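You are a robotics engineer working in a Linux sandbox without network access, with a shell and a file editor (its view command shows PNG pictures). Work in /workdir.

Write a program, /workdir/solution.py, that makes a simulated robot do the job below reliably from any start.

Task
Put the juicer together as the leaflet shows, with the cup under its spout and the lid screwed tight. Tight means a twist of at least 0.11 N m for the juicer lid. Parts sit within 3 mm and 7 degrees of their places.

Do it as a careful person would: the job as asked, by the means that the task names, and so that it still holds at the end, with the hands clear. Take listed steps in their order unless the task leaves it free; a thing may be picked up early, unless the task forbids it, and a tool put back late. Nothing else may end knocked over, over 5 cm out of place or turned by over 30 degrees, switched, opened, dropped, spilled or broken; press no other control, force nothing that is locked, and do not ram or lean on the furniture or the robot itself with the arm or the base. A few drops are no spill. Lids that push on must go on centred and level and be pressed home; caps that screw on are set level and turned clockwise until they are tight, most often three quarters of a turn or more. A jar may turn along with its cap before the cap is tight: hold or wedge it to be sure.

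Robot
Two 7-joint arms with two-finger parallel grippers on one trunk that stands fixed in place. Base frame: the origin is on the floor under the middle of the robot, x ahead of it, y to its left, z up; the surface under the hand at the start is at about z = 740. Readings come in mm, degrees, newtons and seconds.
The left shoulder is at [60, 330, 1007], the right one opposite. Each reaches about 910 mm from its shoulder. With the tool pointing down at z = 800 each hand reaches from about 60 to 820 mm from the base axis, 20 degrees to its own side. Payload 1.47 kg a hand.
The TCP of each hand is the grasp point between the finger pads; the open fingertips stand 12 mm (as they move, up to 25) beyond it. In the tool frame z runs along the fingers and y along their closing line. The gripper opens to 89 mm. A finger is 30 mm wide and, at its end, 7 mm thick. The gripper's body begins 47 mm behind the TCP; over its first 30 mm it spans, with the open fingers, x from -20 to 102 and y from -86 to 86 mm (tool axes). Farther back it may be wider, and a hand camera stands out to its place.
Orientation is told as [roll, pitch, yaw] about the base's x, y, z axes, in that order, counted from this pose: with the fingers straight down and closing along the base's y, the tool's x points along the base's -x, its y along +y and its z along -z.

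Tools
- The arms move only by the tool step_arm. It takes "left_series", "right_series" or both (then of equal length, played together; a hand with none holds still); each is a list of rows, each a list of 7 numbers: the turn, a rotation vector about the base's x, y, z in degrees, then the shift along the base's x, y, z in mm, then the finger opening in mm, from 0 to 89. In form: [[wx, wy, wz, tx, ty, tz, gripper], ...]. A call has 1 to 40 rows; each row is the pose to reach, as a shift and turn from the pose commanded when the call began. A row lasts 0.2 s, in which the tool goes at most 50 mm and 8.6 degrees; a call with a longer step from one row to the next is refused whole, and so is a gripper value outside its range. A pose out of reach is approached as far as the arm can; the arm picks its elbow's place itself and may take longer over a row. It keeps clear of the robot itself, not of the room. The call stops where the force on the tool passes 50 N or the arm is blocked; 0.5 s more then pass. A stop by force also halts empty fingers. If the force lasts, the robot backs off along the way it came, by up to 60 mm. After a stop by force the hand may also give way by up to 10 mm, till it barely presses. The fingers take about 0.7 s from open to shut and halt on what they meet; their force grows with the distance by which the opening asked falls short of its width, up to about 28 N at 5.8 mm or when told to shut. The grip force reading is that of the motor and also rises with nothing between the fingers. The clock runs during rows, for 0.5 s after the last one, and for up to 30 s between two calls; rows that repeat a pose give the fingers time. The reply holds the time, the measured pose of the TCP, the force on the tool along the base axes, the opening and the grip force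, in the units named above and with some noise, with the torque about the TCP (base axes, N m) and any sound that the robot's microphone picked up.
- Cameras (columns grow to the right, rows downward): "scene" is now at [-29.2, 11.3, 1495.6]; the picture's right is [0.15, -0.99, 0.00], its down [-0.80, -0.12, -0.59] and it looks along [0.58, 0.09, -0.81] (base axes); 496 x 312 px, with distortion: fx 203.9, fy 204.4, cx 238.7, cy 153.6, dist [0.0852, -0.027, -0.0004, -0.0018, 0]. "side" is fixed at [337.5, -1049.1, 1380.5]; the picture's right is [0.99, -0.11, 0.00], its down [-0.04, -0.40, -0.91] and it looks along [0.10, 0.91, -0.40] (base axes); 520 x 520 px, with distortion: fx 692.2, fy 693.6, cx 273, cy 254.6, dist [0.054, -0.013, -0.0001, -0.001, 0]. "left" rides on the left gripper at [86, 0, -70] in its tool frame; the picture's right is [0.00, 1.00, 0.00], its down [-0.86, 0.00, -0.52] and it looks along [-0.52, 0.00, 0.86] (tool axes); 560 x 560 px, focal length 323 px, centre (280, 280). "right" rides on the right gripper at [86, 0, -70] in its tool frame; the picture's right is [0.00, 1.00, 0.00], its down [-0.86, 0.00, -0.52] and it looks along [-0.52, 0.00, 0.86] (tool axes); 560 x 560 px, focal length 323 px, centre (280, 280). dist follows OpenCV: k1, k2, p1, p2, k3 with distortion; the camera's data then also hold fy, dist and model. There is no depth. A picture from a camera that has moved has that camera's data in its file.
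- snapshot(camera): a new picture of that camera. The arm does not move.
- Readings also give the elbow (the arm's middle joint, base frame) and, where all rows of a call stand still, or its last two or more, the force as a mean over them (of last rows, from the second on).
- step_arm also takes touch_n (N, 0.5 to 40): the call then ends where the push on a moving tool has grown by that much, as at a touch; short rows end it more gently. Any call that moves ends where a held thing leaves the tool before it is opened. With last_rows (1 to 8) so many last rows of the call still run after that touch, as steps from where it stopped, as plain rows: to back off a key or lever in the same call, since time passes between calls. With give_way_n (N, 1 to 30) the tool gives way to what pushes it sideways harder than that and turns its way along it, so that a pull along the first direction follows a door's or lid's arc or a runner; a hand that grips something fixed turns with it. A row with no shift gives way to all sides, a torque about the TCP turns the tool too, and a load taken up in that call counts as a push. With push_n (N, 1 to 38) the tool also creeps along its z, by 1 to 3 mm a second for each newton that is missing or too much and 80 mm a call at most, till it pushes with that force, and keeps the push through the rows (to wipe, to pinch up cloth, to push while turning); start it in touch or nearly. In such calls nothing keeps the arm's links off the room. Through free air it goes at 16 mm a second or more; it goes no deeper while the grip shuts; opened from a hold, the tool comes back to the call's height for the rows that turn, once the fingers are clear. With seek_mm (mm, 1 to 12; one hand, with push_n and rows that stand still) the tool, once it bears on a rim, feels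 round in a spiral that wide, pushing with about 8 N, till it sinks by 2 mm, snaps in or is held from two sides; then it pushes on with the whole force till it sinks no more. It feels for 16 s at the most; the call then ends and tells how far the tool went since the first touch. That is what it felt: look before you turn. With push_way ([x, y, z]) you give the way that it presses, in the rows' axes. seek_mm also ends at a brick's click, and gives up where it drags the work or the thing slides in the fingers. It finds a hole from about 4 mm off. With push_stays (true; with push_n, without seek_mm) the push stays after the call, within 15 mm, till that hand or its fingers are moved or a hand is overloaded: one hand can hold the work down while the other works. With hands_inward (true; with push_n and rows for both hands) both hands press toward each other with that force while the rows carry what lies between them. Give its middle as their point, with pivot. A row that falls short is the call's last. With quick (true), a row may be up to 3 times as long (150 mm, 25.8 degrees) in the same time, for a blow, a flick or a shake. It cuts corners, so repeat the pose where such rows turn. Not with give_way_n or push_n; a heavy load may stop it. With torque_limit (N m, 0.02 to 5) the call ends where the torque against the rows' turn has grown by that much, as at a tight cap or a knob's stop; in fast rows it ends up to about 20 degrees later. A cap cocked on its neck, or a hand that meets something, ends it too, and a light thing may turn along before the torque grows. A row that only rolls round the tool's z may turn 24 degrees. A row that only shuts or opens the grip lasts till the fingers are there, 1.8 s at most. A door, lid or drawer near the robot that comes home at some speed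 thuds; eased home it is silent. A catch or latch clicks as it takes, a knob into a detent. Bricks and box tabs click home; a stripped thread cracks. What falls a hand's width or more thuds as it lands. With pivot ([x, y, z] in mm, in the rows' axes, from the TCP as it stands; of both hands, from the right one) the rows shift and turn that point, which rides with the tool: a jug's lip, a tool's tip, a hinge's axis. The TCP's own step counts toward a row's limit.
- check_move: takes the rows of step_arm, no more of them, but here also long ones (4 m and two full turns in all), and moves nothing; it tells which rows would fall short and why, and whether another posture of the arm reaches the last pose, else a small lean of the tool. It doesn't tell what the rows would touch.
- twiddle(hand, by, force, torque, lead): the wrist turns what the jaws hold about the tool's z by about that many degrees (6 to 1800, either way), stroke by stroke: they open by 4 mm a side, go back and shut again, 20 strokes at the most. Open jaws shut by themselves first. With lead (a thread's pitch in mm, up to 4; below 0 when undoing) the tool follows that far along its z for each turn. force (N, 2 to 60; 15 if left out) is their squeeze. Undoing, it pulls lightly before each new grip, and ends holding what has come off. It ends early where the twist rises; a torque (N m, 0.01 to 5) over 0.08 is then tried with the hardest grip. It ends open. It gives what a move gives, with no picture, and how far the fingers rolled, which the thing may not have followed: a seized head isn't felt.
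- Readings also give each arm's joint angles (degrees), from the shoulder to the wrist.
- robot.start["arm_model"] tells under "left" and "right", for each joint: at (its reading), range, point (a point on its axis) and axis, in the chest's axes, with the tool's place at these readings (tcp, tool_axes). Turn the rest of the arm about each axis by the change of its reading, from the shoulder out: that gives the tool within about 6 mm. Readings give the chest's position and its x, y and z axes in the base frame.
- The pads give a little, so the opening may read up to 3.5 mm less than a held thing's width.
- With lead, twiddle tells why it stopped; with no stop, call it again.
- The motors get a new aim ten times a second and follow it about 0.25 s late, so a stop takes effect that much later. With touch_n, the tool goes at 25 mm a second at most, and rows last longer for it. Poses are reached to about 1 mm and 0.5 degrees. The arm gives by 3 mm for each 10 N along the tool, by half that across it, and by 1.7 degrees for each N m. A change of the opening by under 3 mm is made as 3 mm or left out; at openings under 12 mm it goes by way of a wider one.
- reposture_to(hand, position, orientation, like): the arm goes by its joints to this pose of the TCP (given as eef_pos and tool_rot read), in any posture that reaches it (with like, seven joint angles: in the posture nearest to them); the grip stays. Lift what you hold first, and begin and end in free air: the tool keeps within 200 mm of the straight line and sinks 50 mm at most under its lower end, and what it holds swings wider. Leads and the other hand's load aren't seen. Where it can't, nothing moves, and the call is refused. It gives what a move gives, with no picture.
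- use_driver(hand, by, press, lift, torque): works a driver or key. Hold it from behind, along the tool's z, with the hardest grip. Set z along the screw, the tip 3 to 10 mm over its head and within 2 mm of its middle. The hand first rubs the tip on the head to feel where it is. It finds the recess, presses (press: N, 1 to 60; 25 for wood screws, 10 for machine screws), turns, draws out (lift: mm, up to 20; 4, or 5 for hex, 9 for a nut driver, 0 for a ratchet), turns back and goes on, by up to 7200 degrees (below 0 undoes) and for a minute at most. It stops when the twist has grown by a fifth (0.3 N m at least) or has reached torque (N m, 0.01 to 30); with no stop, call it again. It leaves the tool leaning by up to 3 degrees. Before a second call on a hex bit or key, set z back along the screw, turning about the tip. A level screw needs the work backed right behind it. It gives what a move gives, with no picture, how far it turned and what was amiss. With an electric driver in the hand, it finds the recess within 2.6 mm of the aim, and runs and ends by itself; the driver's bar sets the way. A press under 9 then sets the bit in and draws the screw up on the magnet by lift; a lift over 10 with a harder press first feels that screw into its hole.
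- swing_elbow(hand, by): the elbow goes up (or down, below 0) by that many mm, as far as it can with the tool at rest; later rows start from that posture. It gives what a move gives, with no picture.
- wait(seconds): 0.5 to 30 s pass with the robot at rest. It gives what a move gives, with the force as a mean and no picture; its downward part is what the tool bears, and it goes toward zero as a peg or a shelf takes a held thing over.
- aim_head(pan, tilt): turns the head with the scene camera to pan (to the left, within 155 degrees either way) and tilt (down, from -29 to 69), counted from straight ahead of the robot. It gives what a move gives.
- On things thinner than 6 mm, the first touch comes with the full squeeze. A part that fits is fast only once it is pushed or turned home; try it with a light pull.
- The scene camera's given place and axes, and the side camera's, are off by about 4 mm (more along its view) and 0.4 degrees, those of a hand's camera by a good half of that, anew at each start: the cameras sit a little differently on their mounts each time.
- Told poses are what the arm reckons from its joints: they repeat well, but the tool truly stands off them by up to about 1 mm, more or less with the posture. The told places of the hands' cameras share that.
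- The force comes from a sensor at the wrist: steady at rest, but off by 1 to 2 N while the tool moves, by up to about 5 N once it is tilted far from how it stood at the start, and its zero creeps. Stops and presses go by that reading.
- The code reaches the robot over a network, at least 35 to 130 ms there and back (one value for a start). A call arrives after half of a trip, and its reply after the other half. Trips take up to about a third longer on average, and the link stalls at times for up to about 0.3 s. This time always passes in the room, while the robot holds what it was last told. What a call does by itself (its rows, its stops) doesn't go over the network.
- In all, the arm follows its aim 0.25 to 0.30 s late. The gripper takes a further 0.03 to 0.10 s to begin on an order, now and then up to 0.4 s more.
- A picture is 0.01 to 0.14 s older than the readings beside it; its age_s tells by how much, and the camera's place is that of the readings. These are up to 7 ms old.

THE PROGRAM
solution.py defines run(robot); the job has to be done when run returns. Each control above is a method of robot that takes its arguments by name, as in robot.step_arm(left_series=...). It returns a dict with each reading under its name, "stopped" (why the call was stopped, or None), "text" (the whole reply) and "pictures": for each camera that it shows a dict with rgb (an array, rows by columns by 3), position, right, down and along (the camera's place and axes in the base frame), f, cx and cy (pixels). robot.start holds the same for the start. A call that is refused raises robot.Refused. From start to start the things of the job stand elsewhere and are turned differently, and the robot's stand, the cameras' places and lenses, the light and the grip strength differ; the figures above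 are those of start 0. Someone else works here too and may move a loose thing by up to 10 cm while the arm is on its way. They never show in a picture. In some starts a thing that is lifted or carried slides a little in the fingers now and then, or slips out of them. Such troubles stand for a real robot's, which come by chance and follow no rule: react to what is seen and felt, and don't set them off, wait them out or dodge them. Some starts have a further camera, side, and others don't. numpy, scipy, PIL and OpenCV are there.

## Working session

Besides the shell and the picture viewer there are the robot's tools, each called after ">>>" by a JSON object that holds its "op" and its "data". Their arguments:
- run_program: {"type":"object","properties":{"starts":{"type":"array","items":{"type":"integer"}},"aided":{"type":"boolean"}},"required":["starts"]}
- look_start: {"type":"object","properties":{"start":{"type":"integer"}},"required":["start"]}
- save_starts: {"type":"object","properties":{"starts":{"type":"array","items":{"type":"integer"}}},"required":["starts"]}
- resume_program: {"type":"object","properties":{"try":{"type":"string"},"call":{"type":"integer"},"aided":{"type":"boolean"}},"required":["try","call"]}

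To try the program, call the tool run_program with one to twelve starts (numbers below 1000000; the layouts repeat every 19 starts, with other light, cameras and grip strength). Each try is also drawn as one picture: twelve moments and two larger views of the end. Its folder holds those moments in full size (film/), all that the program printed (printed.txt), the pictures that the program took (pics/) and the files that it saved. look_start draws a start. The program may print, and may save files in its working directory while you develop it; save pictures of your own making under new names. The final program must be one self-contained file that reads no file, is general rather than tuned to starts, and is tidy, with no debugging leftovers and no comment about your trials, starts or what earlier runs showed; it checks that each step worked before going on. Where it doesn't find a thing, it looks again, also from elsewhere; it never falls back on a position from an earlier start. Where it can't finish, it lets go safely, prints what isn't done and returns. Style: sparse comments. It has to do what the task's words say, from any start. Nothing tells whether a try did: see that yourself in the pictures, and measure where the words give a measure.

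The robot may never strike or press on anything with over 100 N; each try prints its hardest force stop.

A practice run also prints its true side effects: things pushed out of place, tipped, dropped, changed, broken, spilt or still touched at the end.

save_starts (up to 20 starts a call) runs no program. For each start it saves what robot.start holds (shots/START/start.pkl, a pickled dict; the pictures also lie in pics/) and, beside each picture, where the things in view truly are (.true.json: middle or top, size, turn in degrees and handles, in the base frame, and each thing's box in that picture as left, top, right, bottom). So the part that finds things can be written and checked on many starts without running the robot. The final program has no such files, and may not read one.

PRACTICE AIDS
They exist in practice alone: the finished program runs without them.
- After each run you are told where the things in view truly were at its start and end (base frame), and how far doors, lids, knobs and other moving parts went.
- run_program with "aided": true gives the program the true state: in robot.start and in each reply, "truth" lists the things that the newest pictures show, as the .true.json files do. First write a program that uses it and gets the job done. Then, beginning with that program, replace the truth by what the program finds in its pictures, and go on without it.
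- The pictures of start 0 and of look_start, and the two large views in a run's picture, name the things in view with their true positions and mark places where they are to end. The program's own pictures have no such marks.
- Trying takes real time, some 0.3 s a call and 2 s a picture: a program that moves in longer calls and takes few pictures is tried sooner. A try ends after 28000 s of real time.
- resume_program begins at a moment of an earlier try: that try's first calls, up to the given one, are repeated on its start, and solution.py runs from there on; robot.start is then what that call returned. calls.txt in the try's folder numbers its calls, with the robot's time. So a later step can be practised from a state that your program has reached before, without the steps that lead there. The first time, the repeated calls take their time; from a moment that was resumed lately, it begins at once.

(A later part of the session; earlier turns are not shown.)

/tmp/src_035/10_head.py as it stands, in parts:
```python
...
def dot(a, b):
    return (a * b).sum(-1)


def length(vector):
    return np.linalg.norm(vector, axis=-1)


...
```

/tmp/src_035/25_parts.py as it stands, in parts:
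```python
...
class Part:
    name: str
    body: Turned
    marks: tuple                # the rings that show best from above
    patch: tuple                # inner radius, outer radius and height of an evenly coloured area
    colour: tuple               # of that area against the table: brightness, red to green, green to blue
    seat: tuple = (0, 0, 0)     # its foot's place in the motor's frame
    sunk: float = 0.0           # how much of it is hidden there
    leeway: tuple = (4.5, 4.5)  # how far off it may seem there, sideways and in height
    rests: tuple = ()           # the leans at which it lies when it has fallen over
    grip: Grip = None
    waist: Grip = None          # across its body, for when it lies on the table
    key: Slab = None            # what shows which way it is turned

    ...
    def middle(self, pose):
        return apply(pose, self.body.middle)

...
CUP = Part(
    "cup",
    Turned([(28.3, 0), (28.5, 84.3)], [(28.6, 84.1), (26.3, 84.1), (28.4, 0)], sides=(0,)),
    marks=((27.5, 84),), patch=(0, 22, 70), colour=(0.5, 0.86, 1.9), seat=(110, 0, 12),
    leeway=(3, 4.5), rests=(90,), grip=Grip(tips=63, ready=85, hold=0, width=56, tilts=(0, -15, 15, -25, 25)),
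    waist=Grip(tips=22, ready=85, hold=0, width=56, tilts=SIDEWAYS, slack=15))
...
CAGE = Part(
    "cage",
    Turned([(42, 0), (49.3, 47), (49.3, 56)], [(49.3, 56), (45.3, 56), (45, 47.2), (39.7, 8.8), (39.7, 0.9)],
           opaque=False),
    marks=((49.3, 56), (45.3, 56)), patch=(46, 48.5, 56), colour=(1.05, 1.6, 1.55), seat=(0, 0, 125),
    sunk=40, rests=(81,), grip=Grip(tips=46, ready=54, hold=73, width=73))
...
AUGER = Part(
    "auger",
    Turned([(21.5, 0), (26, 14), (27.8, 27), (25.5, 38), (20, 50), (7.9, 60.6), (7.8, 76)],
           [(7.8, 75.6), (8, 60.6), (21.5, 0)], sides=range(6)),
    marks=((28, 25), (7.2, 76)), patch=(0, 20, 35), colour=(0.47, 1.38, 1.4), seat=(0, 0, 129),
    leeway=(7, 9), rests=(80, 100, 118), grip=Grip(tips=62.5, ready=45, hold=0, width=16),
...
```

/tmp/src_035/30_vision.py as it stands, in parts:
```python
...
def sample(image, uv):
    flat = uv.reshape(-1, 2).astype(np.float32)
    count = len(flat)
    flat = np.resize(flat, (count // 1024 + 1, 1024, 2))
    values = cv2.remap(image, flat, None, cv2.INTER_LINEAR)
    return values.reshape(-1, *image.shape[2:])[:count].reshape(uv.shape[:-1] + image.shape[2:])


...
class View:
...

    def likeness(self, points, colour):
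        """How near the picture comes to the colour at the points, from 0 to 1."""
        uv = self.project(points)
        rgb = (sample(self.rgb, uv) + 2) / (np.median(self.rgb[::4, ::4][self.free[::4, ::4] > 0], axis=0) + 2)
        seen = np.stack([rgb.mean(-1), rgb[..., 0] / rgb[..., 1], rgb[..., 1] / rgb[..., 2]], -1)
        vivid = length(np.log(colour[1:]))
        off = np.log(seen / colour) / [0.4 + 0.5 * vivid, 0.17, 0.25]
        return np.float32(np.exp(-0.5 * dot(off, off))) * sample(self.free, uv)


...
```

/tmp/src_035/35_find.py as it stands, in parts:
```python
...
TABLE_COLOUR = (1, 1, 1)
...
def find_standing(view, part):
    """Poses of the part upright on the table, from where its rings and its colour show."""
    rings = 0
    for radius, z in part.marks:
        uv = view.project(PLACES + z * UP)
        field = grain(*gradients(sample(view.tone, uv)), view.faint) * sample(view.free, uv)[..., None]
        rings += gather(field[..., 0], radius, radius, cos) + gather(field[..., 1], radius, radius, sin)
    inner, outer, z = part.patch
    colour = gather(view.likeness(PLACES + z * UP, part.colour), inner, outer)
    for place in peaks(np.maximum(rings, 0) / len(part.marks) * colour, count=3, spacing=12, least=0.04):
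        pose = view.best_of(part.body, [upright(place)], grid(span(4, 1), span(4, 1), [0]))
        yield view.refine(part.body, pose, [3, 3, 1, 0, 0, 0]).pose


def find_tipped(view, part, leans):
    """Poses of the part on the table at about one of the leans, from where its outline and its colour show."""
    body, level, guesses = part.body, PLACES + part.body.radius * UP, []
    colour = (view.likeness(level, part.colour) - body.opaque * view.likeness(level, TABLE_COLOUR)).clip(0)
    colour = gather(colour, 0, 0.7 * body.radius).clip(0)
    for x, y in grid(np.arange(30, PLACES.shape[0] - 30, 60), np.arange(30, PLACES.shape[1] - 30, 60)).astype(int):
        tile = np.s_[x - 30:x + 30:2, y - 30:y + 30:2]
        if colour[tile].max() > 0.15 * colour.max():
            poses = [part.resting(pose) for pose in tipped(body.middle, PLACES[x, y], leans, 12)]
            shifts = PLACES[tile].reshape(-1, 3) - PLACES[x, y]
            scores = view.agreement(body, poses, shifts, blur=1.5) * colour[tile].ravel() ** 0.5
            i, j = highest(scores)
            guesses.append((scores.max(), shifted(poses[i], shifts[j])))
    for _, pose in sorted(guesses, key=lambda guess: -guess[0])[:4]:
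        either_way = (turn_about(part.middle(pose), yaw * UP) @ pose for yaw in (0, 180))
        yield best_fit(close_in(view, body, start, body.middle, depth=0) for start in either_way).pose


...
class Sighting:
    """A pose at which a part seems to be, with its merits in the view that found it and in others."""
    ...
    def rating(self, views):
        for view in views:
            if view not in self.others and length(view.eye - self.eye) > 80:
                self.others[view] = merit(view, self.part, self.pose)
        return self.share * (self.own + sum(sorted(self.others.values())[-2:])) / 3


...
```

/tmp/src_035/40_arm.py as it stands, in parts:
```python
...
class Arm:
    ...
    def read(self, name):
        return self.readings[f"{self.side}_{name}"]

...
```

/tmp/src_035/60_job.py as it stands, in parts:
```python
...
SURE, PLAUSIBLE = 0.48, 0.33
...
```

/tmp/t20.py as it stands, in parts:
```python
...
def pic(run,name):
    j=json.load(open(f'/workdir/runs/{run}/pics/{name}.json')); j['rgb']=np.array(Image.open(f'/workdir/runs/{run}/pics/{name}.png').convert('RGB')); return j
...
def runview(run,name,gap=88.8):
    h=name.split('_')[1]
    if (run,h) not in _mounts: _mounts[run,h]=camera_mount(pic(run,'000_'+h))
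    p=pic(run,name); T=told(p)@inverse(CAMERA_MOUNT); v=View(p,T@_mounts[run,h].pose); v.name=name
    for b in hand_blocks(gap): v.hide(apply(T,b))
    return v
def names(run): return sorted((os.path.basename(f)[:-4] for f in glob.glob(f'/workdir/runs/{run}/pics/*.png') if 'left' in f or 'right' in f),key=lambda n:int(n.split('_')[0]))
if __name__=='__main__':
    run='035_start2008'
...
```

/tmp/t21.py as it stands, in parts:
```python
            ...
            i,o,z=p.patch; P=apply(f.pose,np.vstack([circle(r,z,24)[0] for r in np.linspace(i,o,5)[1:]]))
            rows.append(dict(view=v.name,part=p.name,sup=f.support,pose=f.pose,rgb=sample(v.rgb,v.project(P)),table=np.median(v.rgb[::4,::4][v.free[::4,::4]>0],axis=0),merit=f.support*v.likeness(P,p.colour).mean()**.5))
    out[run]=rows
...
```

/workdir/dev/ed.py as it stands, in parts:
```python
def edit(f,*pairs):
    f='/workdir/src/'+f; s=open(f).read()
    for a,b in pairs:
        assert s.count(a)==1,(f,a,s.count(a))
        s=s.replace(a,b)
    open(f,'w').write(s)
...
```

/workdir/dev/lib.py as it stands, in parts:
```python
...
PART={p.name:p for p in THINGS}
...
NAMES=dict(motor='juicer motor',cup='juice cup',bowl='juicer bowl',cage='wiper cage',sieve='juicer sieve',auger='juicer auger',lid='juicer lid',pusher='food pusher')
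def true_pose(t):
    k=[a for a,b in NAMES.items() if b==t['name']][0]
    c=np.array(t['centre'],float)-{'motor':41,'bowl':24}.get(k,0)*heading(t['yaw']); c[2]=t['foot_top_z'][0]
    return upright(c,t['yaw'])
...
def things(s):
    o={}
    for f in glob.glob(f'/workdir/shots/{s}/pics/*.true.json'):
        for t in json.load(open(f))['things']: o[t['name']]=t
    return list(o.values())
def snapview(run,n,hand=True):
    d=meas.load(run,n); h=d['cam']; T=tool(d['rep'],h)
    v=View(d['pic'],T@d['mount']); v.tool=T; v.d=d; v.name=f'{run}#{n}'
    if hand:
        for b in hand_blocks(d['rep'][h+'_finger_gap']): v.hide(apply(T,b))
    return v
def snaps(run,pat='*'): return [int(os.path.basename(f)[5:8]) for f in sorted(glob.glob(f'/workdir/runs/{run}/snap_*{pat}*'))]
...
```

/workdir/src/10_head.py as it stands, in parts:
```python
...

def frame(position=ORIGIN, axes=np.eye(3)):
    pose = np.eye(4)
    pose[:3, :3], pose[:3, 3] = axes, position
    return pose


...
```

```bash
cd /workdir && cat > /tmp/t24.py <<'E'
import runpy,sys
exec(open('/tmp/t20.py').read().split("if __name__")[0])
new=sys.argv[1]=='new'
if new:
    object.__setattr__(CUP,'colour',(0.38,0.86,2.1))
    import inspect
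    src=open('/workdir/src/30_vision.py').read().replace("[0.4 + 0.5 * vivid, 0.17, 0.25]","[0.4 + 0.7 * vivid, 0.17, 0.25 + 0.05 * vivid]")
    exec(src)
runs=[os.path.basename(d) for d in sorted(glob.glob('/workdir/runs/03[1235]_*'))]
for run in runs:
    s=int(run.split('start')[1]); truth={PART[a]:true_pose(t) for a,b in NAMES.items() for t in things(s%19) if t['name']==b}
    vs=[]
    for n in names(run):
        if not n.startswith('000') and pic(run,n)['position'][2]<1150: break
        vs.append(runview(run,n))
    o=[]
    for p in (CUP,CAGE,AUGER):
        S=[Sighting(v,p,q) for v in vs for q in find_standing(v,p)]; S=[x for x in S if x.own>PLAUSIBLE]
        good=[x.rating(vs) for x in S if length((x.middle-p.middle(truth[p]))[:2])<12]
        bad=[x.rating(vs) for x in S if all(length((x.middle-q.middle(t))[:2])>max(p.body.radius,q.body.radius) for q,t in truth.items())]
        o+=[max(good,default=0),max(bad,default=0)]
    print(run,len(vs),*np.round(o,2),flush=True)
E
(timeout 570 python /tmp/t24.py old > /tmp/o0 2>&1 & timeout 570 python /tmp/t24.py new > /tmp/o1 2>&1; wait); paste /tmp/o0 <(cut -d' ' -f3- /tmp/o1) | column -t
```

```text
bash: column: command not found
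```

```bash
paste /tmp/o0 <(cut -d' ' -f3- /tmp/o1)
```

```text
031_start200 16 0.45 0.28 0.68 0.0 0.72 0.31	0.52 0.0 0.69 0.0 0.74 0.32
031_start201 5 0.62 0.0 0.66 0.0 0.56 0.0	0.63 0.0 0.67 0.0 0.56 0.0
031_start202 5 0.58 0.0 0.48 0.0 0.8 0.14	0.6 0.0 0.49 0.0 0.81 0.16
031_start203 5 0.55 0.19 0.59 0.0 0.48 0.0	0.52 0.16 0.6 0.0 0.49 0.0
031_start204 6 0.52 0.0 0.67 0.0 0.64 0.0	0.55 0.0 0.67 0.0 0.64 0.24
031_start205 6 0.58 0.0 0.64 0.0 0.67 0.0	0.62 0.0 0.64 0.0 0.68 0.0
031_start206 6 0.5 0.0 0.59 0.0 0.65 0.16	0.54 0.0 0.6 0.0 0.66 0.17
031_start207 5 0.52 0.0 0.71 0.0 0.75 0.0	0.56 0.0 0.71 0.0 0.75 0.17
031_start208 5 0.55 0.0 0.67 0.0 0.51 0.0	0.55 0.0 0.68 0.0 0.52 0.0
031_start209 6 0.53 0.0 0.78 0.0 0.79 0.0	0.56 0.0 0.78 0.0 0.8 0.0
032_start210 5 0.54 0.14 0.64 0.0 0.75 0.0	0.6 0.0 0.65 0.0 0.77 0.0
032_start211 7 0.49 0.0 0.72 0.0 0.7 0.27	0.56 0.0 0.73 0.0 0.71 0.27
032_start212 11 0.49 0.0 0.74 0.0 0.76 0.0	0.6 0.0 0.75 0.0 0.77 0.31
032_start213 6 0.48 0.0 0.77 0.0 0.53 0.0	0.57 0.0 0.78 0.0 0.54 0.24
032_start214 6 0.57 0.16 0.6 0.0 0.72 0.0	0.57 0.0 0.6 0.0 0.73 0.0
032_start215 5 0.58 0.0 0.68 0.0 0.82 0.0	0.61 0.0 0.69 0.0 0.83 0.0
032_start216 5 0.58 0.17 0.56 0.0 0.54 0.0	0.59 0.0 0.57 0.0 0.55 0.0
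032_start217 5 0.51 0.0 0.73 0.0 0.81 0.0	0.55 0.0 0.74 0.0 0.82 0.17
032_start218 6 0.49 0.0 0.68 0.0 0.7 0.0	0.53 0.0 0.69 0.0 0.7 0.29
033_start1001 6 0.5 0.0 0.56 0.0 0.53 0.0	0.54 0.0 0.58 0.0 0.54 0.17
033_start1002 7 0.54 0.15 0.64 0.0 0.75 0.0	0.56 0.0 0.66 0.0 0.76 0.11
033_start1003 7 0.48 0.0 0.59 0.0 0.68 0.0	0.52 0.0 0.6 0.0 0.69 0.0
033_start1004 4 0.61 0.0 0.59 0.0 0.49 0.19	0.64 0.0 0.6 0.0 0.5 0.21
033_start1005 5 0.55 0.0 0.64 0.0 0.78 0.21	0.57 0.0 0.65 0.0 0.78 0.21
033_start1006 7 0.57 0.28 0.69 0.0 0.63 0.0	0.55 0.0 0.69 0.0 0.64 0.0
033_start1007 6 0.5 0.0 0.67 0.0 0.65 0.0	0.53 0.0 0.68 0.0 0.66 0.0
033_start1008 6 0.56 0.0 0.7 0.0 0.76 0.0	0.58 0.0 0.71 0.0 0.77 0.0
033_start1009 5 0.52 0.0 0.52 0.0 0.82 0.0	0.53 0.0 0.53 0.0 0.83 0.0
033_start1010 6 0.6 0.0 0.68 0.0 0.74 0.19	0.6 0.0 0.69 0.0 0.75 0.2
033_start1011 6 0.53 0.0 0.62 0.0 0.85 0.26	0.56 0.0 0.63 0.0 0.86 0.26
033_start1012 5 0.55 0.16 0.54 0.0 0.6 0.0	0.61 0.14 0.56 0.0 0.61 0.0
035_start2001 5 0.57 0.0 0.69 0.0 0.75 0.0	0.59 0.0 0.7 0.0 0.76 0.31
035_start2002 6 0.49 0.25 0.47 0.0 0.65 0.0	0.53 0.0 0.49 0.0 0.67 0.0
035_start2003 8 0.51 0.21 0.58 0.0 0.76 0.0	0.62 0.21 0.6 0.0 0.77 0.17
035_start2004 5 0.46 0.15 0.61 0.0 0.53 0.2	0.49 0.13 0.62 0.0 0.54 0.21
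035_start2005 7 0.5 0.0 0.64 0.0 0.77 0.25	0.56 0.0 0.66 0.0 0.78 0.29
035_start2006 6 0.54 0.0 0.78 0.0 0.79 0.19	0.6 0.0 0.79 0.0 0.8 0.0
035_start2007 6 0.52 0.0 0.61 0.0 0.77 0.0	0.62 0.0 0.62 0.0 0.78 0.0
035_start2008 14 0.38 0.0 0.63 0.0 0.7 0.0	0.49 0.0 0.64 0.0 0.71 0.16
035_start2009 5 0.57 0.16 0.69 0.0 0.81 0.14	0.58 0.14 0.7 0.0 0.82 0.15
035_start2010 5 0.57 0.16 0.54 0.0 0.63 0.0	0.62 0.14 0.55 0.0 0.63 0.0
035_start2011 4 0.53 0.0 0.53 0.0 0.49 0.0	0.58 0.0 0.54 0.0 0.5 0.0
035_start2012 6 0.65 0.0 0.71 0.0 0.83 0.0	0.66 0.0 0.72 0.0 0.83 0.17
```

```bash
cd /workdir && cat > /tmp/t25.py <<'E'
import sys
exec(open('/tmp/t20.py').read().split("if __name__")[0])
if sys.argv[1]=='new':
    object.__setattr__(CUP,'colour',(0.38,0.86,2.1))
    exec(open('/workdir/src/30_vision.py').read().replace("[0.4 + 0.5 * vivid, 0.17, 0.25]","[0.4 + 0.7 * vivid, 0.17, 0.25 + 0.05 * vivid]"))
for d in sorted(glob.glob('/workdir/runs/02[2-9]*')+glob.glob('/workdir/runs/030*')):
    r=d.split('/')[-1]; ns=snaps(r,'search_cup')
    if not ns: continue
    groups=np.split(np.array(ns),np.where(np.diff(ns)>1)[0]+1)
    for g in groups:
        vs=[snapview(r,n) for n in g[:5]]; t=vs[-1].d['truth'][NAMES['cup']]
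        S=[Sighting(v,CUP,q) for v in vs for f in (find_standing,partial(find_tipped,leans=CUP.rests)) for q in f(v,CUP)]; S=[x for x in S if x.own>PLAUSIBLE]
        good=[x.rating(vs) for x in S if length(x.middle-t['centre'])<12]; bad=[x.rating(vs) for x in S if length(x.middle-t['centre'])>40]
        print(r,g[0],len(g),t['tilt'],round(max(good,default=0),2),round(max(bad,default=0),2),flush=True)
E
(timeout 570 python /tmp/t25.py old > /tmp/o0 2>&1 & timeout 570 python /tmp/t25.py new > /tmp/o1 2>&1; wait); paste /tmp/o0 <(cut -d' ' -f5- /tmp/o1)
```

```text
023_start3 6 128 90 0.66 0.14	0.64 0.13
023_start8 6 126 81 0.71 0	0.62 0
024_start1 12 2 0 0.39 0	0.42 0
024_start16 8 12 90 0.64 0	0.56 0
024_start16 25 2 180 0.27 0	0.24 0
024_start17 8 16 91 0 0.17	0 0.16
024_start17 26 14 91 0 0	0 0
024_start8 6 2 0 0.36 0	0.37 0
025_start0 14 3 100 0.6 0	0.52 0
025_start12 9 3 0 0 0.25	0 0.27
025_start2 6 3 0 0.54 0.23	0.55 0.24
025_start6 7 4 0 0.51 0.25	0.63 0.28
025_start7 6 5 0 0.49 0.25	0.5 0.2
025_start9 8 3 0 0.42 0	0.47 0.26
027_start125 8 3 0 0.52 0.24	0.65 0.27
027_start127 7 3 0 0.55 0.22	0.61 0.22
027_start130 8 14 90 0 0.33	0 0.29
027_start132 6 3 0 0.54 0	0.63 0.22
028_start2 6 3 0 0.52 0	0.53 0
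030_start11 7 3 90 0.63 0	0.55 0
```

```bash
cd /workdir && grep -n "colour" src/*.py && cat > /tmp/e2.py <<'E'
import re
exec(open('/workdir/dev/ed.py').read())
f='/workdir/src/25_parts.py'; s=open(f).read()
s=re.sub(r'colour=(\([^)]*\))',r'colours=[\1]',s)
s=s.replace("""    colour: tuple               # of that area against the table: brightness, red to green, green to blue""","""    colours: list               # of that area against the table: brightness, red to green, green to blue""")
s=s.replace("colours=[(0.5, 0.86, 1.9)]","colours=[(0.55, 0.86, 1.85), (0.22, 0.86, 2.3)]")
open(f,'w').write(s)
edit('30_vision.py',('''    def likeness(self, points, colour):
        """How near the picture comes to the colour at the points, from 0 to 1."""''','''    def likeness(self, points, colours):
        """How near the picture comes to one of the colours at the points, from 0 to 1."""'''),
("""        vivid = length(np.log(colour[1:]))
        off = np.log(seen / colour) / [0.4 + 0.5 * vivid, 0.17, 0.25]
        return np.float32(np.exp(-0.5 * dot(off, off))) * sample(self.free, uv)""",
"""        off = [length(np.log(seen / colour) / [0.4 + 0.5 * length(np.log(colour[1:])), 0.17, 0.25])
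               for colour in colours]
        return np.float32(np.exp(-0.5 * np.min(off, axis=0) ** 2)) * sample(self.free, uv)"""))
f='/workdir/src/35_find.py'; s=open(f).read()
s=s.replace('part.colour)','part.colours)').replace('view.likeness(level, TABLE_COLOUR)','view.likeness(level, [TABLE_COLOUR])')
open(f,'w').write(s)
E
python /tmp/e2.py; awk 'length>120' src/*.py; grep -n "colour" src/*.py
sed -i 's/for p in (CUP,CAGE,AUGER)/for p in (CUP,)/' /tmp/t24.py
(timeout 570 python /tmp/t25.py x > /tmp/o2 2>&1 & timeout 570 python /tmp/t24.py x > /tmp/o3 2>&1; wait); paste /tmp/o0 <(cut -d' ' -f5- /tmp/o2); cut -d' ' -f3- /tmp/o3 | tr '\n' '|'
```

```text
src/25_parts.py:25:    patch: tuple                # inner radius, outer radius and height of an evenly coloured area
src/25_parts.py:26:    colour: tuple               # of that area against the table: brightness, red to green, green to blue
src/25_parts.py:67:    marks=((54.9, 131.5), (49.1, 131.5)), patch=(50, 54, 131), colour=(0.47, 0.99, 0.94),
src/25_parts.py:73:    marks=((27.5, 84),), patch=(0, 22, 70), colour=(0.5, 0.86, 1.9), seat=(110, 0, 12),
src/25_parts.py:80:    marks=((55.5, 84), (45.5, 4)), patch=(10, 50, 84), colour=(0.82, 0.96, 0.98), seat=(0, 0, 120),
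src/25_parts.py:88:    marks=((49.3, 56), (45.3, 56)), patch=(46, 48.5, 56), colour=(1.05, 1.6, 1.55), seat=(0, 0, 125),
src/25_parts.py:94:    marks=((52, 66.6), (41.9, 66.7)), patch=(43, 51, 67), colour=(0.42, 1.0, 0.94), seat=(0, 0, 125),
src/25_parts.py:100:    marks=((28, 25), (7.2, 76)), patch=(0, 20, 35), colour=(0.47, 1.38, 1.4), seat=(0, 0, 129),
src/25_parts.py:107:    marks=((60.5, 6), (23.5, 86.5)), patch=(28, 58, 12), colour=(0.5, 1.0, 0.93), seat=(0, 0, 194),
src/25_parts.py:113:    marks=((26.1, 68), (11, 90)), patch=(0, 24, 70), colour=(1.5, 1.02, 0.98), seat=(0, 0, 215),
src/30_vision.py:121:    def likeness(self, points, colour):
src/30_vision.py:122:        """How near the picture comes to the colour at the points, from 0 to 1."""
src/30_vision.py:126:        vivid = length(np.log(colour[1:]))
src/30_vision.py:127:        off = np.log(seen / colour) / [0.4 + 0.5 * vivid, 0.17, 0.25]
src/35_find.py:59:    """Poses of the part upright on the table, from where its rings and its colour show."""
src/35_find.py:66:    colour = gather(view.likeness(PLACES + z * UP, part.colour), inner, outer)
src/35_find.py:67:    for place in peaks(np.maximum(rings, 0) / len(part.marks) * colour, count=3, spacing=12, least=0.04):
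src/35_find.py:73:    """Poses of the part on the table at about one of the leans, from where its outline and its colour show."""
src/35_find.py:75:    colour = (view.likeness(level, part.colour) - body.opaque * view.likeness(level, TABLE_COLOUR)).clip(0)
src/35_find.py:76:    colour = gather(colour, 0, 0.7 * body.radius).clip(0)
src/35_find.py:79:        if colour[tile].max() > 0.15 * colour.max():
src/35_find.py:82:            scores = view.agreement(body, poses, shifts, blur=1.5) * colour[tile].ravel() ** 0.5
src/35_find.py:105:    """How well the part's edges and colour show at about that pose, from 0 to 1."""
src/35_find.py:109:    return fit.support * view.likeness(apply(fit.pose, patch), part.colour).mean() ** 0.5
src/25_parts.py:25:    patch: tuple                # inner radius, outer radius and height of an evenly coloured area
src/25_parts.py:26:    colours: list               # of that area against the table: brightness, red to green, green to blue
src/25_parts.py:67:    marks=((54.9, 131.5), (49.1, 131.5)), patch=(50, 54, 131), colours=[(0.47, 0.99, 0.94)],
src/25_parts.py:73:    marks=((27.5, 84),), patch=(0, 22, 70), colours=[(0.55, 0.86, 1.85), (0.22, 0.86, 2.3)], seat=(110, 0, 12),
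src/25_parts.py:80:    marks=((55.5, 84), (45.5, 4)), patch=(10, 50, 84), colours=[(0.82, 0.96, 0.98)], seat=(0, 0, 120),
src/25_parts.py:88:    marks=((49.3, 56), (45.3, 56)), patch=(46, 48.5, 56), colours=[(1.05, 1.6, 1.55)], seat=(0, 0, 125),
src/25_parts.py:94:    marks=((52, 66.6), (41.9, 66.7)), patch=(43, 51, 67), colours=[(0.42, 1.0, 0.94)], seat=(0, 0, 125),
src/25_parts.py:100:    marks=((28, 25), (7.2, 76)), patch=(0, 20, 35), colours=[(0.47, 1.38, 1.4)], seat=(0, 0, 129),
src/25_parts.py:107:    marks=((60.5, 6), (23.5, 86.5)), patch=(28, 58, 12), colours=[(0.5, 1.0, 0.93)], seat=(0, 0, 194),
src/25_parts.py:113:    marks=((26.1, 68), (11, 90)), patch=(0, 24, 70), colours=[(1.5, 1.02, 0.98)], seat=(0, 0, 215),
src/30_vision.py:121:    def likeness(self, points, colours):
src/30_vision.py:122:        """How near the picture comes to one of the colours at the points, from 0 to 1."""
src/30_vision.py:126:        off = [length(np.log(seen / colour) / [0.4 + 0.5 * length(np.log(colour[1:])), 0.17, 0.25])
src/30_vision.py:127:               for colour in colours]
src/35_find.py:59:    """Poses of the part upright on the table, from where its rings and its colour show."""
src/35_find.py:66:    colour = gather(view.likeness(PLACES + z * UP, part.colours), inner, outer)
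src/35_find.py:67:    for place in peaks(np.maximum(rings, 0) / len(part.marks) * colour, count=3, spacing=12, least=0.04):
src/35_find.py:73:    """Poses of the part on the table at about one of the leans, from where its outline and its colour show."""
src/35_find.py:75:    colour = (view.likeness(level, part.colours) - body.opaque * view.likeness(level, [TABLE_COLOUR])).clip(0)
src/35_find.py:76:    colour = gather(colour, 0, 0.7 * body.radius).clip(0)
src/35_find.py:79:        if colour[tile].max() > 0.15 * colour.max():
src/35_find.py:82:            scores = view.agreement(body, poses, shifts, blur=1.5) * colour[tile].ravel() ** 0.5
src/35_find.py:105:    """How well the part's edges and colour show at about that pose, from 0 to 1."""
src/35_find.py:109:    return fit.support * view.likeness(apply(fit.pose, patch), part.colours).mean() ** 0.5
023_start3 6 128 90 0.66 0.14	0.7 0.14
023_start8 6 126 81 0.71 0	0.76 0
024_start1 12 2 0 0.39 0	0 0
024_start16 8 12 90 0.64 0	0.69 0
024_start16 25 2 180 0.27 0	0.3 0
024_start17 8 16 91 0 0.17	0 0.18
024_start17 26 14 91 0 0	0 0
024_start8 6 2 0 0.36 0	0.39 0
025_start0 14 3 100 0.6 0	0.65 0
025_start12 9 3 0 0 0.25	0 0.29
025_start2 6 3 0 0.54 0.23	0.57 0.24
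025_start6 7 4 0 0.51 0.25	0.65 0.28
025_start7 6 5 0 0.49 0.25	0.51 0.27
025_start9 8 3 0 0.42 0	0.5 0.28
027_start125 8 3 0 0.52 0.24	0.69 0.27
027_start127 7 3 0 0.55 0.22	0.62 0.22
027_start130 8 14 90 0 0.33	0 0.34
027_start132 6 3 0 0.54 0	0.65 0.25
028_start2 6 3 0 0.52 0	0.54 0
030_start11 7 3 90 0.63 0	0.69 0
0.56 0.3|0.63 0.0|0.59 0.0|0.56 0.2|0.56 0.0|0.61 0.0|0.53 0.0|0.57 0.0|0.57 0.0|0.57 0.0|0.64 0.15|0.6 0.0|0.63 0.0|0.59 0.0|0.59 0.17|0.62 0.0|0.62 0.17|0.55 0.0|0.54 0.0|0.56 0.0|0.59 0.16|0.52 0.0|0.63 0.0|0.58 0.0|0.58 0.29|0.53 0.0|0.59 0.0|0.55 0.0|0.63 0.0|0.56 0.0|0.63 0.16|0.62 0.0|0.59 0.26|0.67 0.23|0.51 0.16|0.57 0.0|0.59 0.0|0.64 0.0|0.54 0.0|0.6 0.16|0.62 0.17|0.59 0.0|0.68 0.0|
```

```bash
cd /workdir && cat > /tmp/t26.py <<'E'
exec(open('/tmp/t20.py').read().split("if __name__")[0])
for r,ns in (('024_start1',(12,13)),('025_start12',(9,10,11))):
    vs=[snapview(r,n) for n in ns]; t=vs[-1].d['truth'][NAMES['cup']]; print(r,t['centre'],t['tilt'])
    for v in vs:
        for q in find_standing(v,CUP):
            x=Sighting(v,CUP,q); print('  ',x.middle.round(),round(x.own,2),round(x.rating(vs),2))
E
python /tmp/t26.py; grep -E "FOUND|sorted" runs/025_start12/log.txt | head -5 | cut -c1-200
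```

```text
024_start1 [634.0, 132.0, 794.0] 0
   [638. 130. 782.] 0.6 0.4
   [631. 137. 782.] 0.46 0.33
   [624. 146. 782.] 0.35 0.19
   [637. 133. 782.] 0.61 0.41
   [632. 128. 782.] 0.44 0.33
   [636. 128. 783.] 0.48 0.37
025_start12 [594.0, 1.0, 800.0] 0
   [600.   2. 783.] 0.45 0.41
   [583.   5. 782.] 0.28 0.22
   [597.   1. 783.] 0.48 0.45
   [600.   6. 782.] 0.56 0.43
   [598.   5. 783.] 0.56 0.43
   [592.  -7. 782.] 0.35 0.29
   [594.   2. 783.] 0.48 0.47
   [595.   2. 783.] 0.48 0.49
   [615.  -3. 782.] 0.41 0.31
[41 88s]     sorted #9 ['cup 0.15 [596.   2. 797.] 1']
[48 110s]     sorted #10 ['cup 0.35 [596.   2. 797.] 1']
[51 122s]     sorted #11 ['cup 0.51 [596.   2. 797.] 1']
[51 122s]   ** FOUND #11 cup [596.   2. 797.] err [ 1.6  1.  -2.2] lean 0.6/0
[108 207s]     sorted #22 []
```

```bash
cd /workdir && sed -i 's/    colours: list               # of that area against the table: brightness, red to green, green to blue/    colours: list               # as that area shows against the table: brightness, red to green, green to blue/' src/25_parts.py && sed -i 's/p\.colour)/p.colours)/' /tmp/t21.py && awk 'length>120' src/*.py; ./build.sh final
```

```text
1548 lines
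```

>>> {"op": "run_program", "data": {"starts": [3001,3002,3003,3004,3005,3006,3007,3008,3009,3010,3011,3012]}}

```text
start 3001: the program ran to its end; ended at 414 s after 238 calls; force stops 0; side effects: none; picture: runs/036_start3001/film.png
truly, at the start (base frame, mm): juicer motor middle [344.0, 85.0, 816.0], turned 98.0 degrees; juice cup middle [601.0, -235.0, 782.0], turned 90.0 degrees; juicer bowl middle [534.0, 249.0, 782.0], turned 75.0 degrees; wiper cage middle [341.0, 298.0, 768.0], turned -81.0 degrees; juicer sieve middle [495.0, -85.0, 774.0], turned 2.0 degrees; juicer auger middle [349.0, 445.0, 778.0], turned -22.0 degrees; food pusher middle [496.0, -213.0, 786.0], turned 11.0 degrees; juicer lid middle [278.0, -183.0, 783.0], turned 168.0 degrees
truly, at the end (base frame, mm): juicer motor middle [344.0, 85.0, 816.0], turned 97.0 degrees; juice cup middle [335.0, 153.0, 794.0], turned 124.0 degrees; juicer bowl middle [346.0, 68.0, 902.0], turned 96.0 degrees; wiper cage middle [348.0, 45.0, 893.0], turned -122.0 degrees; juicer sieve middle [348.0, 44.0, 899.0], turned 21.0 degrees; juicer auger middle [348.0, 44.0, 907.0], turned -74.0 degrees; food pusher middle [349.0, 45.0, 1001.0], turned 49.0 degrees; juicer lid middle [348.0, 44.0, 977.0], turned -71.0 degrees; carrying handle middle [295.0, 685.0, 830.0], turned -90.0 degrees; lolly stick middle [345.0, 685.0, 809.0], turned -90.0 degrees; lolly stick middle [405.0, 685.0, 809.0], turned -90.0 degrees; lolly stick middle [465.0, 685.0, 809.0], turned -90.0 degrees; lolly stick middle [525.0, 685.0, 809.0], turned -90.0 degrees; stick holder middle [420.0, 685.0, 780.0], turned -90.0 degrees; napkin middle [417.0, -692.0, 757.0], its own corners [[443.0,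 -604.0, 741.0], [443.0, -729.0, 756.0], [451.0, -843.0, 741.0], [324.0, -628.0, 741.0]], 35% lying open
Setback: the cup is not where it was.
The juicer is assembled and its lid is tight.

start 3002: the program ran to its end; ended at 434 s after 244 calls; force stops 0; side effects: none; picture: runs/036_start3002/film.png
truly, at the start (base frame, mm): juicer motor middle [583.0, 166.0, 816.0], turned 15.0 degrees; juice cup middle [530.0, -259.0, 782.0], turned -52.0 degrees; juicer bowl middle [576.0, 374.0, 782.0], turned -98.0 degrees; wiper cage middle [389.0, 101.0, 768.0], turned -178.0 degrees; juicer sieve middle [640.0, -125.0, 774.0], turned -145.0 degrees; juicer auger middle [363.0, 249.0, 778.0], turned 169.0 degrees; food pusher middle [384.0, -33.0, 786.0], turned -19.0 degrees; juicer lid middle [373.0, -218.0, 783.0], turned -33.0 degrees; carrying handle middle [395.0, 685.0, 830.0], turned -90.0 degrees; lolly stick middle [445.0, 685.0, 809.0], turned -90.0 degrees; lolly stick middle [505.0, 685.0, 809.0], turned -90.0 degrees; lolly stick middle [565.0, 685.0, 809.0], turned -90.0 degrees
truly, at the end (base frame, mm): juicer motor middle [583.0, 166.0, 816.0], turned 15.0 degrees; juice cup middle [650.0, 184.0, 794.0], turned -137.0 degrees; juicer bowl middle [567.0, 162.0, 902.0], turned 14.0 degrees; wiper cage middle [544.0, 157.0, 893.0], turned -164.0 degrees; juicer sieve middle [544.0, 156.0, 899.0], turned -92.0 degrees; juicer auger middle [543.0, 156.0, 907.0], turned 168.0 degrees; food pusher middle [545.0, 157.0, 1001.0], turned 13.0 degrees; juicer lid middle [544.0, 156.0, 977.0], turned 100.0 degrees; carrying handle middle [395.0, 685.0, 830.0], turned -90.0 degrees; lolly stick middle [445.0, 685.0, 809.0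], turned -90.0 degrees; lolly stick middle [505.0, 685.0, 809.0], turned -90.0 degrees; lolly stick middle [565.0, 685.0, 809.0], turned -90.0 degrees
The juicer is assembled and its lid is tight.

start 3003: the program ran to its end; ended at 520 s after 289 calls; force stops 0; side effects: none; picture: runs/036_start3003/film.png
truly, at the start (base frame, mm): juicer motor middle [566.0, 142.0, 816.0], turned -8.0 degrees; juice cup middle [786.0, -247.0, 782.0], turned 17.0 degrees; juicer bowl middle [609.0, 395.0, 782.0], turned -88.0 degrees; wiper cage middle [461.0, 365.0, 768.0], turned 162.0 degrees; juicer sieve middle [639.0, -141.0, 774.0], turned -96.0 degrees; juicer auger middle [390.0, 148.0, 778.0], turned -159.0 degrees; food pusher middle [495.0, -260.0, 786.0], turned -57.0 degrees; juicer lid middle [379.0, -105.0, 783.0], turned 61.0 degrees
truly, at the end (base frame, mm): juicer motor middle [566.0, 142.0, 816.0], turned -8.0 degrees; juice cup middle [635.0, 132.0, 794.0], turned 58.0 degrees; juicer bowl middle [549.0, 145.0, 902.0], turned -10.0 degrees; wiper cage middle [526.0, 148.0, 893.0], turned 135.0 degrees; juicer sieve middle [526.0, 149.0, 899.0], turned -66.0 degrees; juicer auger middle [525.0, 148.0, 907.0], turned -148.0 degrees; food pusher middle [526.0, 149.0, 1001.0], turned -28.0 degrees; juicer lid middle [526.0, 149.0, 977.0], turned 179.0 degrees; carrying handle middle [395.0, 685.0, 830.0], turned -90.0 degrees; lolly stick middle [445.0, 685.0, 809.0], turned -90.0 degrees; lolly stick middle [505.0, 685.0, 809.0], turned -90.0 degrees; lolly stick middle [565.0, 685.0, 809.0], turned -90.0 degrees
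Setback: the cup slipped out of the fingers.
The juicer is assembled and its lid is tight.

start 3004: the program ran to its end; ended at 406 s after 228 calls; force stops 0; side effects: none; picture: runs/036_start3004/film.png
truly, at the start (base frame, mm): juicer motor middle [390.0, 82.0, 816.0], turned -48.0 degrees; juice cup middle [630.0, -156.0, 782.0], turned -140.0 degrees; juicer bowl middle [482.0, 289.0, 782.0], turned -7.0 degrees; wiper cage middle [309.0, 322.0, 768.0], turned 63.0 degrees; juicer sieve middle [453.0, -123.0, 774.0], turned -88.0 degrees; juicer auger middle [340.0, 440.0, 778.0], turned -86.0 degrees; food pusher middle [387.0, -249.0, 786.0], turned -158.0 degrees; juicer lid middle [308.0, -130.0, 783.0], turned 172.0 degrees; juicer leaflet middle [731.0, 167.0, 873.0], turned -95.0 degrees
truly, at the end (base frame, mm): juicer motor middle [390.0, 82.0, 816.0], turned -48.0 degrees; juice cup middle [437.0, 30.0, 794.0], turned -169.0 degrees; juicer bowl middle [379.0, 95.0, 902.0], turned -48.0 degrees; wiper cage middle [364.0, 112.0, 893.0], turned 34.0 degrees; juicer sieve middle [363.0, 113.0, 899.0], turned -76.0 degrees; juicer auger middle [363.0, 113.0, 907.0], turned -144.0 degrees; food pusher middle [362.0, 113.0, 1001.0], turned -125.0 degrees; juicer lid middle [363.0, 113.0, 977.0], turned -77.0 degrees; carrying handle middle [295.0, 685.0, 830.0], turned -90.0 degrees; lolly stick middle [345.0, 685.0, 809.0], turned -90.0 degrees; lolly stick middle [405.0, 685.0, 809.0], turned -90.0 degrees; lolly stick middle [465.0, 685.0, 809.0], turned -90.0 degrees; lolly stick middle [525.0, 685.0, 809.0], turned -90.0 degrees; stick holder middle [420.0, 685.0, 780.0], turned -90.0 degrees; napkin middle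 [417.0, -691.0, 757.0], its own corners [[443.0, -604.0, 741.0], [443.0, -728.0, 756.0], [451.0, -843.0, 741.0], [324.0, -628.0, 741.0]], 35% lying open
Setback: the cage is not where it was.
The juicer is assembled and its lid is tight.

start 3005: the program ran to its end; ended at 419 s after 233 calls; force stops 0; side effects: none; picture: runs/036_start3005/film.png
truly, at the start (base frame, mm): juicer motor middle [534.0, 56.0, 816.0], turned 2.0 degrees; juice cup middle [596.0, -308.0, 782.0], turned 89.0 degrees; juicer bowl middle [544.0, 294.0, 782.0], turned -62.0 degrees; wiper cage middle [326.0, 134.0, 768.0], turned -143.0 degrees; juicer sieve middle [658.0, -157.0, 774.0], turned -72.0 degrees; juicer auger middle [396.0, 384.0, 778.0], turned -170.0 degrees; food pusher middle [443.0, -322.0, 786.0], turned -90.0 degrees; juicer lid middle [425.0, -117.0, 783.0], turned -77.0 degrees
truly, at the end (base frame, mm): juicer motor middle [534.0, 55.0, 816.0], turned 1.0 degrees; juice cup middle [602.0, 56.0, 794.0], turned 42.0 degrees; juicer bowl middle [517.0, 56.0, 902.0], turned 0.0 degrees; wiper cage middle [493.0, 55.0, 893.0], turned -144.0 degrees; juicer sieve middle [493.0, 55.0, 899.0], turned -53.0 degrees; juicer auger middle [493.0, 55.0, 907.0], turned 150.0 degrees; food pusher middle [493.0, 57.0, 1001.0], turned -48.0 degrees; juicer lid middle [493.0, 56.0, 977.0], turned 32.0 degrees; carrying handle middle [345.0, 635.0, 830.0], turned -90.0 degrees; lolly stick middle [395.0, 635.0, 809.0], turned -90.0 degrees; lolly stick middle [455.0, 635.0, 809.0], turned -90.0 degrees; lolly stick middle [515.0, 635.0, 809.0], turned -90.0 degrees; stick holder middle [470.0, 635.0, 780.0], turned -90.0 degrees; lolly stick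 middle [575.0, 635.0, 809.0], turned -90.0 degrees
Setback: the cup is not where it was.
The juicer is assembled and its lid is tight.

start 3006: the program ran to its end; ended at 431 s after 236 calls; force stops 0; side effects: none; picture: runs/036_start3006/film.png
truly, at the start (base frame, mm): juicer motor middle [608.0, -19.0, 816.0], turned 5.0 degrees; juice cup middle [587.0, -389.0, 782.0], turned -86.0 degrees; juicer bowl middle [561.0, 191.0, 782.0], turned -125.0 degrees; wiper cage middle [416.0, -22.0, 768.0], turned -104.0 degrees; juicer sieve middle [676.0, -204.0, 774.0], turned 89.0 degrees; juicer auger middle [401.0, 357.0, 778.0], turned -59.0 degrees; food pusher middle [410.0, -339.0, 786.0], turned 101.0 degrees; juicer lid middle [462.0, -218.0, 783.0], turned -74.0 degrees
truly, at the end (base frame, mm): juicer motor middle [608.0, -19.0, 816.0], turned 5.0 degrees; juice cup middle [677.0, -13.0, 794.0], turned -112.0 degrees; juicer bowl middle [591.0, -21.0, 902.0], turned 3.0 degrees; wiper cage middle [567.0, -21.0, 893.0], turned -91.0 degrees; juicer sieve middle [567.0, -22.0, 899.0], turned 102.0 degrees; juicer auger middle [567.0, -22.0, 907.0], turned -91.0 degrees; food pusher middle [566.0, -21.0, 1001.0], turned 125.0 degrees; juicer lid middle [567.0, -22.0, 977.0], turned 29.0 degrees; carrying handle middle [395.0, 585.0, 830.0], turned -90.0 degrees; lolly stick middle [445.0, 585.0, 809.0], turned -90.0 degrees; lolly stick middle [505.0, 585.0, 809.0], turned -90.0 degrees; lolly stick middle [565.0, 585.0, 809.0], turned -90.0 degrees; stick holder middle [520.0, 585.0, 780.0], turned -90.0 degrees; lolly stick middle [625.0, 585.0, 809.0], turned -90.0 degrees
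Setback: the auger is not where it was.
The juicer is assembled and its lid is tight.

start 3007: the program ran to its end; ended at 446 s after 240 calls; force stops 0; side effects: none; picture: runs/036_start3007/film.png
truly, at the start (base frame, mm): juicer motor middle [559.0, 84.0, 816.0], turned 15.0 degrees; juice cup middle [679.0, -282.0, 782.0], turned -46.0 degrees; juicer bowl middle [701.0, 373.0, 782.0], turned 0.0 degrees; wiper cage middle [427.0, 282.0, 768.0], turned 99.0 degrees; juicer sieve middle [671.0, -152.0, 774.0], turned -103.0 degrees; juicer auger middle [481.0, 519.0, 778.0], turned 71.0 degrees; food pusher middle [513.0, -305.0, 786.0], turned 175.0 degrees; juicer lid middle [505.0, -155.0, 783.0], turned -59.0 degrees
truly, at the end (base frame, mm): juicer motor middle [560.0, 84.0, 816.0], turned 15.0 degrees; juice cup middle [626.0, 102.0, 794.0], turned -111.0 degrees; juicer bowl middle [544.0, 79.0, 902.0], turned 11.0 degrees; wiper cage middle [520.0, 74.0, 893.0], turned 70.0 degrees; juicer sieve middle [520.0, 74.0, 899.0], turned -112.0 degrees; juicer auger middle [520.0, 74.0, 907.0], turned 23.0 degrees; food pusher middle [521.0, 74.0, 1001.0], turned 129.0 degrees; juicer lid middle [520.0, 74.0, 977.0], turned 42.0 degrees; carrying handle middle [445.0, 685.0, 830.0], turned -90.0 degrees; lolly stick middle [495.0, 685.0, 809.0], turned -90.0 degrees; lolly stick middle [555.0, 685.0, 809.0], turned -90.0 degrees
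Setback: the cup is not where it was.
The juicer is assembled and its lid is tight.

start 3008: the program ran to its end; ended at 391 s after 221 calls; force stops 0; side effects: none; picture: runs/036_start3008/film.png
truly, at the start (base frame, mm): juicer motor middle [504.0, 57.0, 816.0], turned 27.0 degrees; juice cup middle [763.0, -318.0, 782.0], turned 131.0 degrees; juicer bowl middle [566.0, 349.0, 782.0], turned -92.0 degrees; wiper cage middle [408.0, 265.0, 768.0], turned -2.0 degrees; juicer sieve middle [629.0, -171.0, 774.0], turned -72.0 degrees; juicer auger middle [374.0, 389.0, 778.0], turned 46.0 degrees; food pusher middle [495.0, -318.0, 786.0], turned 97.0 degrees; juicer lid middle [422.0, -154.0, 783.0], turned 173.0 degrees
truly, at the end (base frame, mm): juicer motor middle [504.0, 57.0, 816.0], turned 27.0 degrees; juice cup middle [565.0, 88.0, 794.0], turned 98.0 degrees; juicer bowl middle [488.0, 50.0, 902.0], turned 26.0 degrees; wiper cage middle [466.0, 39.0, 893.0], turned -27.0 degrees; juicer sieve middle [467.0, 39.0, 899.0], turned -47.0 degrees; juicer auger middle [467.0, 39.0, 907.0], turned 1.0 degrees; food pusher middle [466.0, 39.0, 1001.0], turned 135.0 degrees; juicer lid middle [467.0, 39.0, 977.0], turned -83.0 degrees; carrying handle middle [395.0, 635.0, 830.0], turned -90.0 degrees; lolly stick middle [445.0, 635.0, 809.0], turned -90.0 degrees; lolly stick middle [505.0, 635.0, 809.0], turned -90.0 degrees; lolly stick middle [565.0, 635.0, 809.0], turned -90.0 degrees; stick holder middle [520.0, 635.0, 780.0], turned -90.0 degrees
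The juicer is assembled and its lid is tight.

start 3009: the program ran to its end; ended at 365 s after 211 calls; force stops 0; side effects: none; picture: runs/036_start3009/film.png
truly, at the start (base frame, mm): juicer motor middle [459.0, 24.0, 816.0], turned 177.0 degrees; juice cup middle [674.0, -296.0, 782.0], turned 179.0 degrees; juicer bowl middle [441.0, 237.0, 782.0], turned -108.0 degrees; wiper cage middle [415.0, 478.0, 768.0], turned -152.0 degrees; juicer sieve middle [509.0, -184.0, 774.0], turned -136.0 degrees; juicer auger middle [233.0, 90.0, 778.0], turned -80.0 degrees; food pusher middle [360.0, -130.0, 786.0], turned -141.0 degrees; juicer lid middle [312.0, -255.0, 783.0], turned -174.0 degrees
truly, at the end (base frame, mm): juicer motor middle [459.0, 25.0, 816.0], turned 177.0 degrees; juice cup middle [389.0, 29.0, 794.0], turned 116.0 degrees; juicer bowl middle [475.0, 23.0, 902.0], turned 176.0 degrees; wiper cage middle [498.0, 22.0, 893.0], turned 155.0 degrees; juicer sieve middle [499.0, 22.0, 899.0], turned -120.0 degrees; juicer auger middle [500.0, 22.0, 907.0], turned -64.0 degrees; food pusher middle [498.0, 21.0, 1001.0], turned -114.0 degrees; juicer lid middle [499.0, 22.0, 977.0], turned -58.0 degrees; carrying handle middle [295.0, 635.0, 830.0], turned -90.0 degrees; lolly stick middle [345.0, 635.0, 809.0], turned -90.0 degrees; lolly stick middle [405.0, 635.0, 809.0], turned -90.0 degrees; lolly stick middle [465.0, 635.0, 809.0], turned -90.0 degrees; lolly stick middle [525.0, 635.0, 809.0], turned -90.0 degrees; stick holder middle [420.0, 635.0, 780.0], turned -90.0 degrees
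The juicer is assembled and its lid is tight.

start 3010: the program ran to its end; ended at 1134 s after 547 calls; force stops 0; side effects: none; picture: runs/036_start3010/film.png
truly, at the start (base frame, mm): juicer motor middle [466.0, 78.0, 816.0], turned 87.0 degrees; juice cup middle [632.0, 123.0, 782.0], turned -96.0 degrees; juicer bowl middle [591.0, 446.0, 782.0], turned 14.0 degrees; wiper cage middle [674.0, 246.0, 768.0], turned -97.0 degrees; juicer sieve middle [683.0, -116.0, 774.0], turned 78.0 degrees; juicer auger middle [419.0, 335.0, 778.0], turned 42.0 degrees; food pusher middle [521.0, -196.0, 786.0], turned 3.0 degrees; juicer lid middle [378.0, -216.0, 783.0], turned 142.0 degrees
truly, at the end (base frame, mm): juicer motor middle [470.0, 81.0, 816.0], turned 89.0 degrees; juice cup middle [471.0, 151.0, 794.0], turned -58.0 degrees; juicer bowl middle [470.0, 64.0, 902.0], turned 88.0 degrees; wiper cage middle [469.0, 40.0, 893.0], turned -121.0 degrees; juicer sieve middle [469.0, 40.0, 899.0], turned 94.0 degrees; juicer auger middle [469.0, 40.0, 907.0], turned 15.0 degrees; food pusher middle [470.0, 40.0, 1001.0], turned -69.0 degrees; juicer lid middle [469.0, 40.0, 977.0], turned -112.0 degrees; carrying handle middle [395.0, 685.0, 830.0], turned -90.0 degrees; lolly stick middle [445.0, 685.0, 809.0], turned -90.0 degrees; lolly stick middle [505.0, 685.0, 809.0], turned -90.0 degrees; lolly stick middle [565.0, 685.0, 809.0], turned -90.0 degrees
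Setback: the cup is not where it was.
Setback: the cup slipped out of the fingers.
Setback: the cup is not where it was.
Setback: the auger slipped out of the fingers.
Setback: the pusher slipped out of the fingers.
Setback: the pusher slipped out of the fingers.
Setback: the pusher slipped out of the fingers.
The juicer is assembled and its lid is tight.

start 3011: the program ran to its end; ended at 389 s after 218 calls; force stops 0; side effects: none; picture: runs/036_start3011/film.png
truly, at the start (base frame, mm): juicer motor middle [477.0, -91.0, 816.0], turned -4.0 degrees; juice cup middle [533.0, -436.0, 782.0], turned 11.0 degrees; juicer bowl middle [524.0, 220.0, 782.0], turned 46.0 degrees; wiper cage middle [289.0, 12.0, 768.0], turned -95.0 degrees; juicer sieve middle [562.0, -312.0, 774.0], turned 107.0 degrees; juicer auger middle [302.0, 328.0, 778.0], turned -5.0 degrees; food pusher middle [304.0, -418.0, 786.0], turned 129.0 degrees; juicer lid middle [339.0, -290.0, 783.0], turned 85.0 degrees
truly, at the end (base frame, mm): juicer motor middle [477.0, -92.0, 816.0], turned -4.0 degrees; juice cup middle [547.0, -96.0, 794.0], turned -23.0 degrees; juicer bowl middle [461.0, -91.0, 902.0], turned -7.0 degrees; wiper cage middle [437.0, -88.0, 893.0], turned -90.0 degrees; juicer sieve middle [437.0, -88.0, 899.0], turned 131.0 degrees; juicer auger middle [437.0, -88.0, 907.0], turned -61.0 degrees; food pusher middle [436.0, -87.0, 1001.0], turned 165.0 degrees; juicer lid middle [437.0, -88.0, 977.0], turned -171.0 degrees; carrying handle middle [295.0, 535.0, 830.0], turned -90.0 degrees; lolly stick middle [345.0, 535.0, 809.0], turned -90.0 degrees; lolly stick middle [405.0, 535.0, 809.0], turned -90.0 degrees; lolly stick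 middle [465.0, 535.0, 809.0], turned -90.0 degrees; lolly stick middle [525.0, 535.0, 809.0], turned -90.0 degrees; stick holder middle [420.0, 535.0, 780.0], turned -90.0 degrees
The juicer is assembled and its lid is tight.

start 3012: the program ran to its end; ended at 349 s after 209 calls; force stops 0; side effects: none; picture: runs/036_start3012/film.png
truly, at the start (base frame, mm): juicer motor middle [604.0, 83.0, 816.0], turned -112.0 degrees; juice cup middle [617.0, -264.0, 782.0], turned -42.0 degrees; juicer bowl middle [653.0, 359.0, 782.0], turned 138.0 degrees; wiper cage middle [432.0, 214.0, 768.0], turned -92.0 degrees; juicer sieve middle [583.0, -121.0, 774.0], turned -175.0 degrees; juicer auger middle [491.0, 359.0, 778.0], turned -139.0 degrees; food pusher middle [480.0, -159.0, 786.0], turned -88.0 degrees; juicer lid middle [407.0, -46.0, 783.0], turned -174.0 degrees
truly, at the end (base frame, mm): juicer motor middle [603.0, 83.0, 816.0], turned -112.0 degrees; juice cup middle [578.0, 19.0, 794.0], turned -15.0 degrees; juicer bowl middle [609.0, 99.0, 902.0], turned -115.0 degrees; wiper cage middle [620.0, 121.0, 893.0], turned -96.0 degrees; juicer sieve middle [620.0, 121.0, 899.0], turned -159.0 degrees; juicer auger middle [620.0, 121.0, 907.0], turned -162.0 degrees; food pusher middle [619.0, 120.0, 1001.0], turned -61.0 degrees; juicer lid middle [619.0, 120.0, 977.0], turned -58.0 degrees; carrying handle middle [395.0, 685.0, 830.0], turned -90.0 degrees; lolly stick middle [445.0, 685.0, 809.0], turned -90.0 degrees; lolly stick middle [505.0, 685.0, 809.0], turned -90.0 degrees; lolly stick middle [565.0, 685.0, 809.0], turned -90.0 degrees
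The juicer is assembled and its lid is tight.
```

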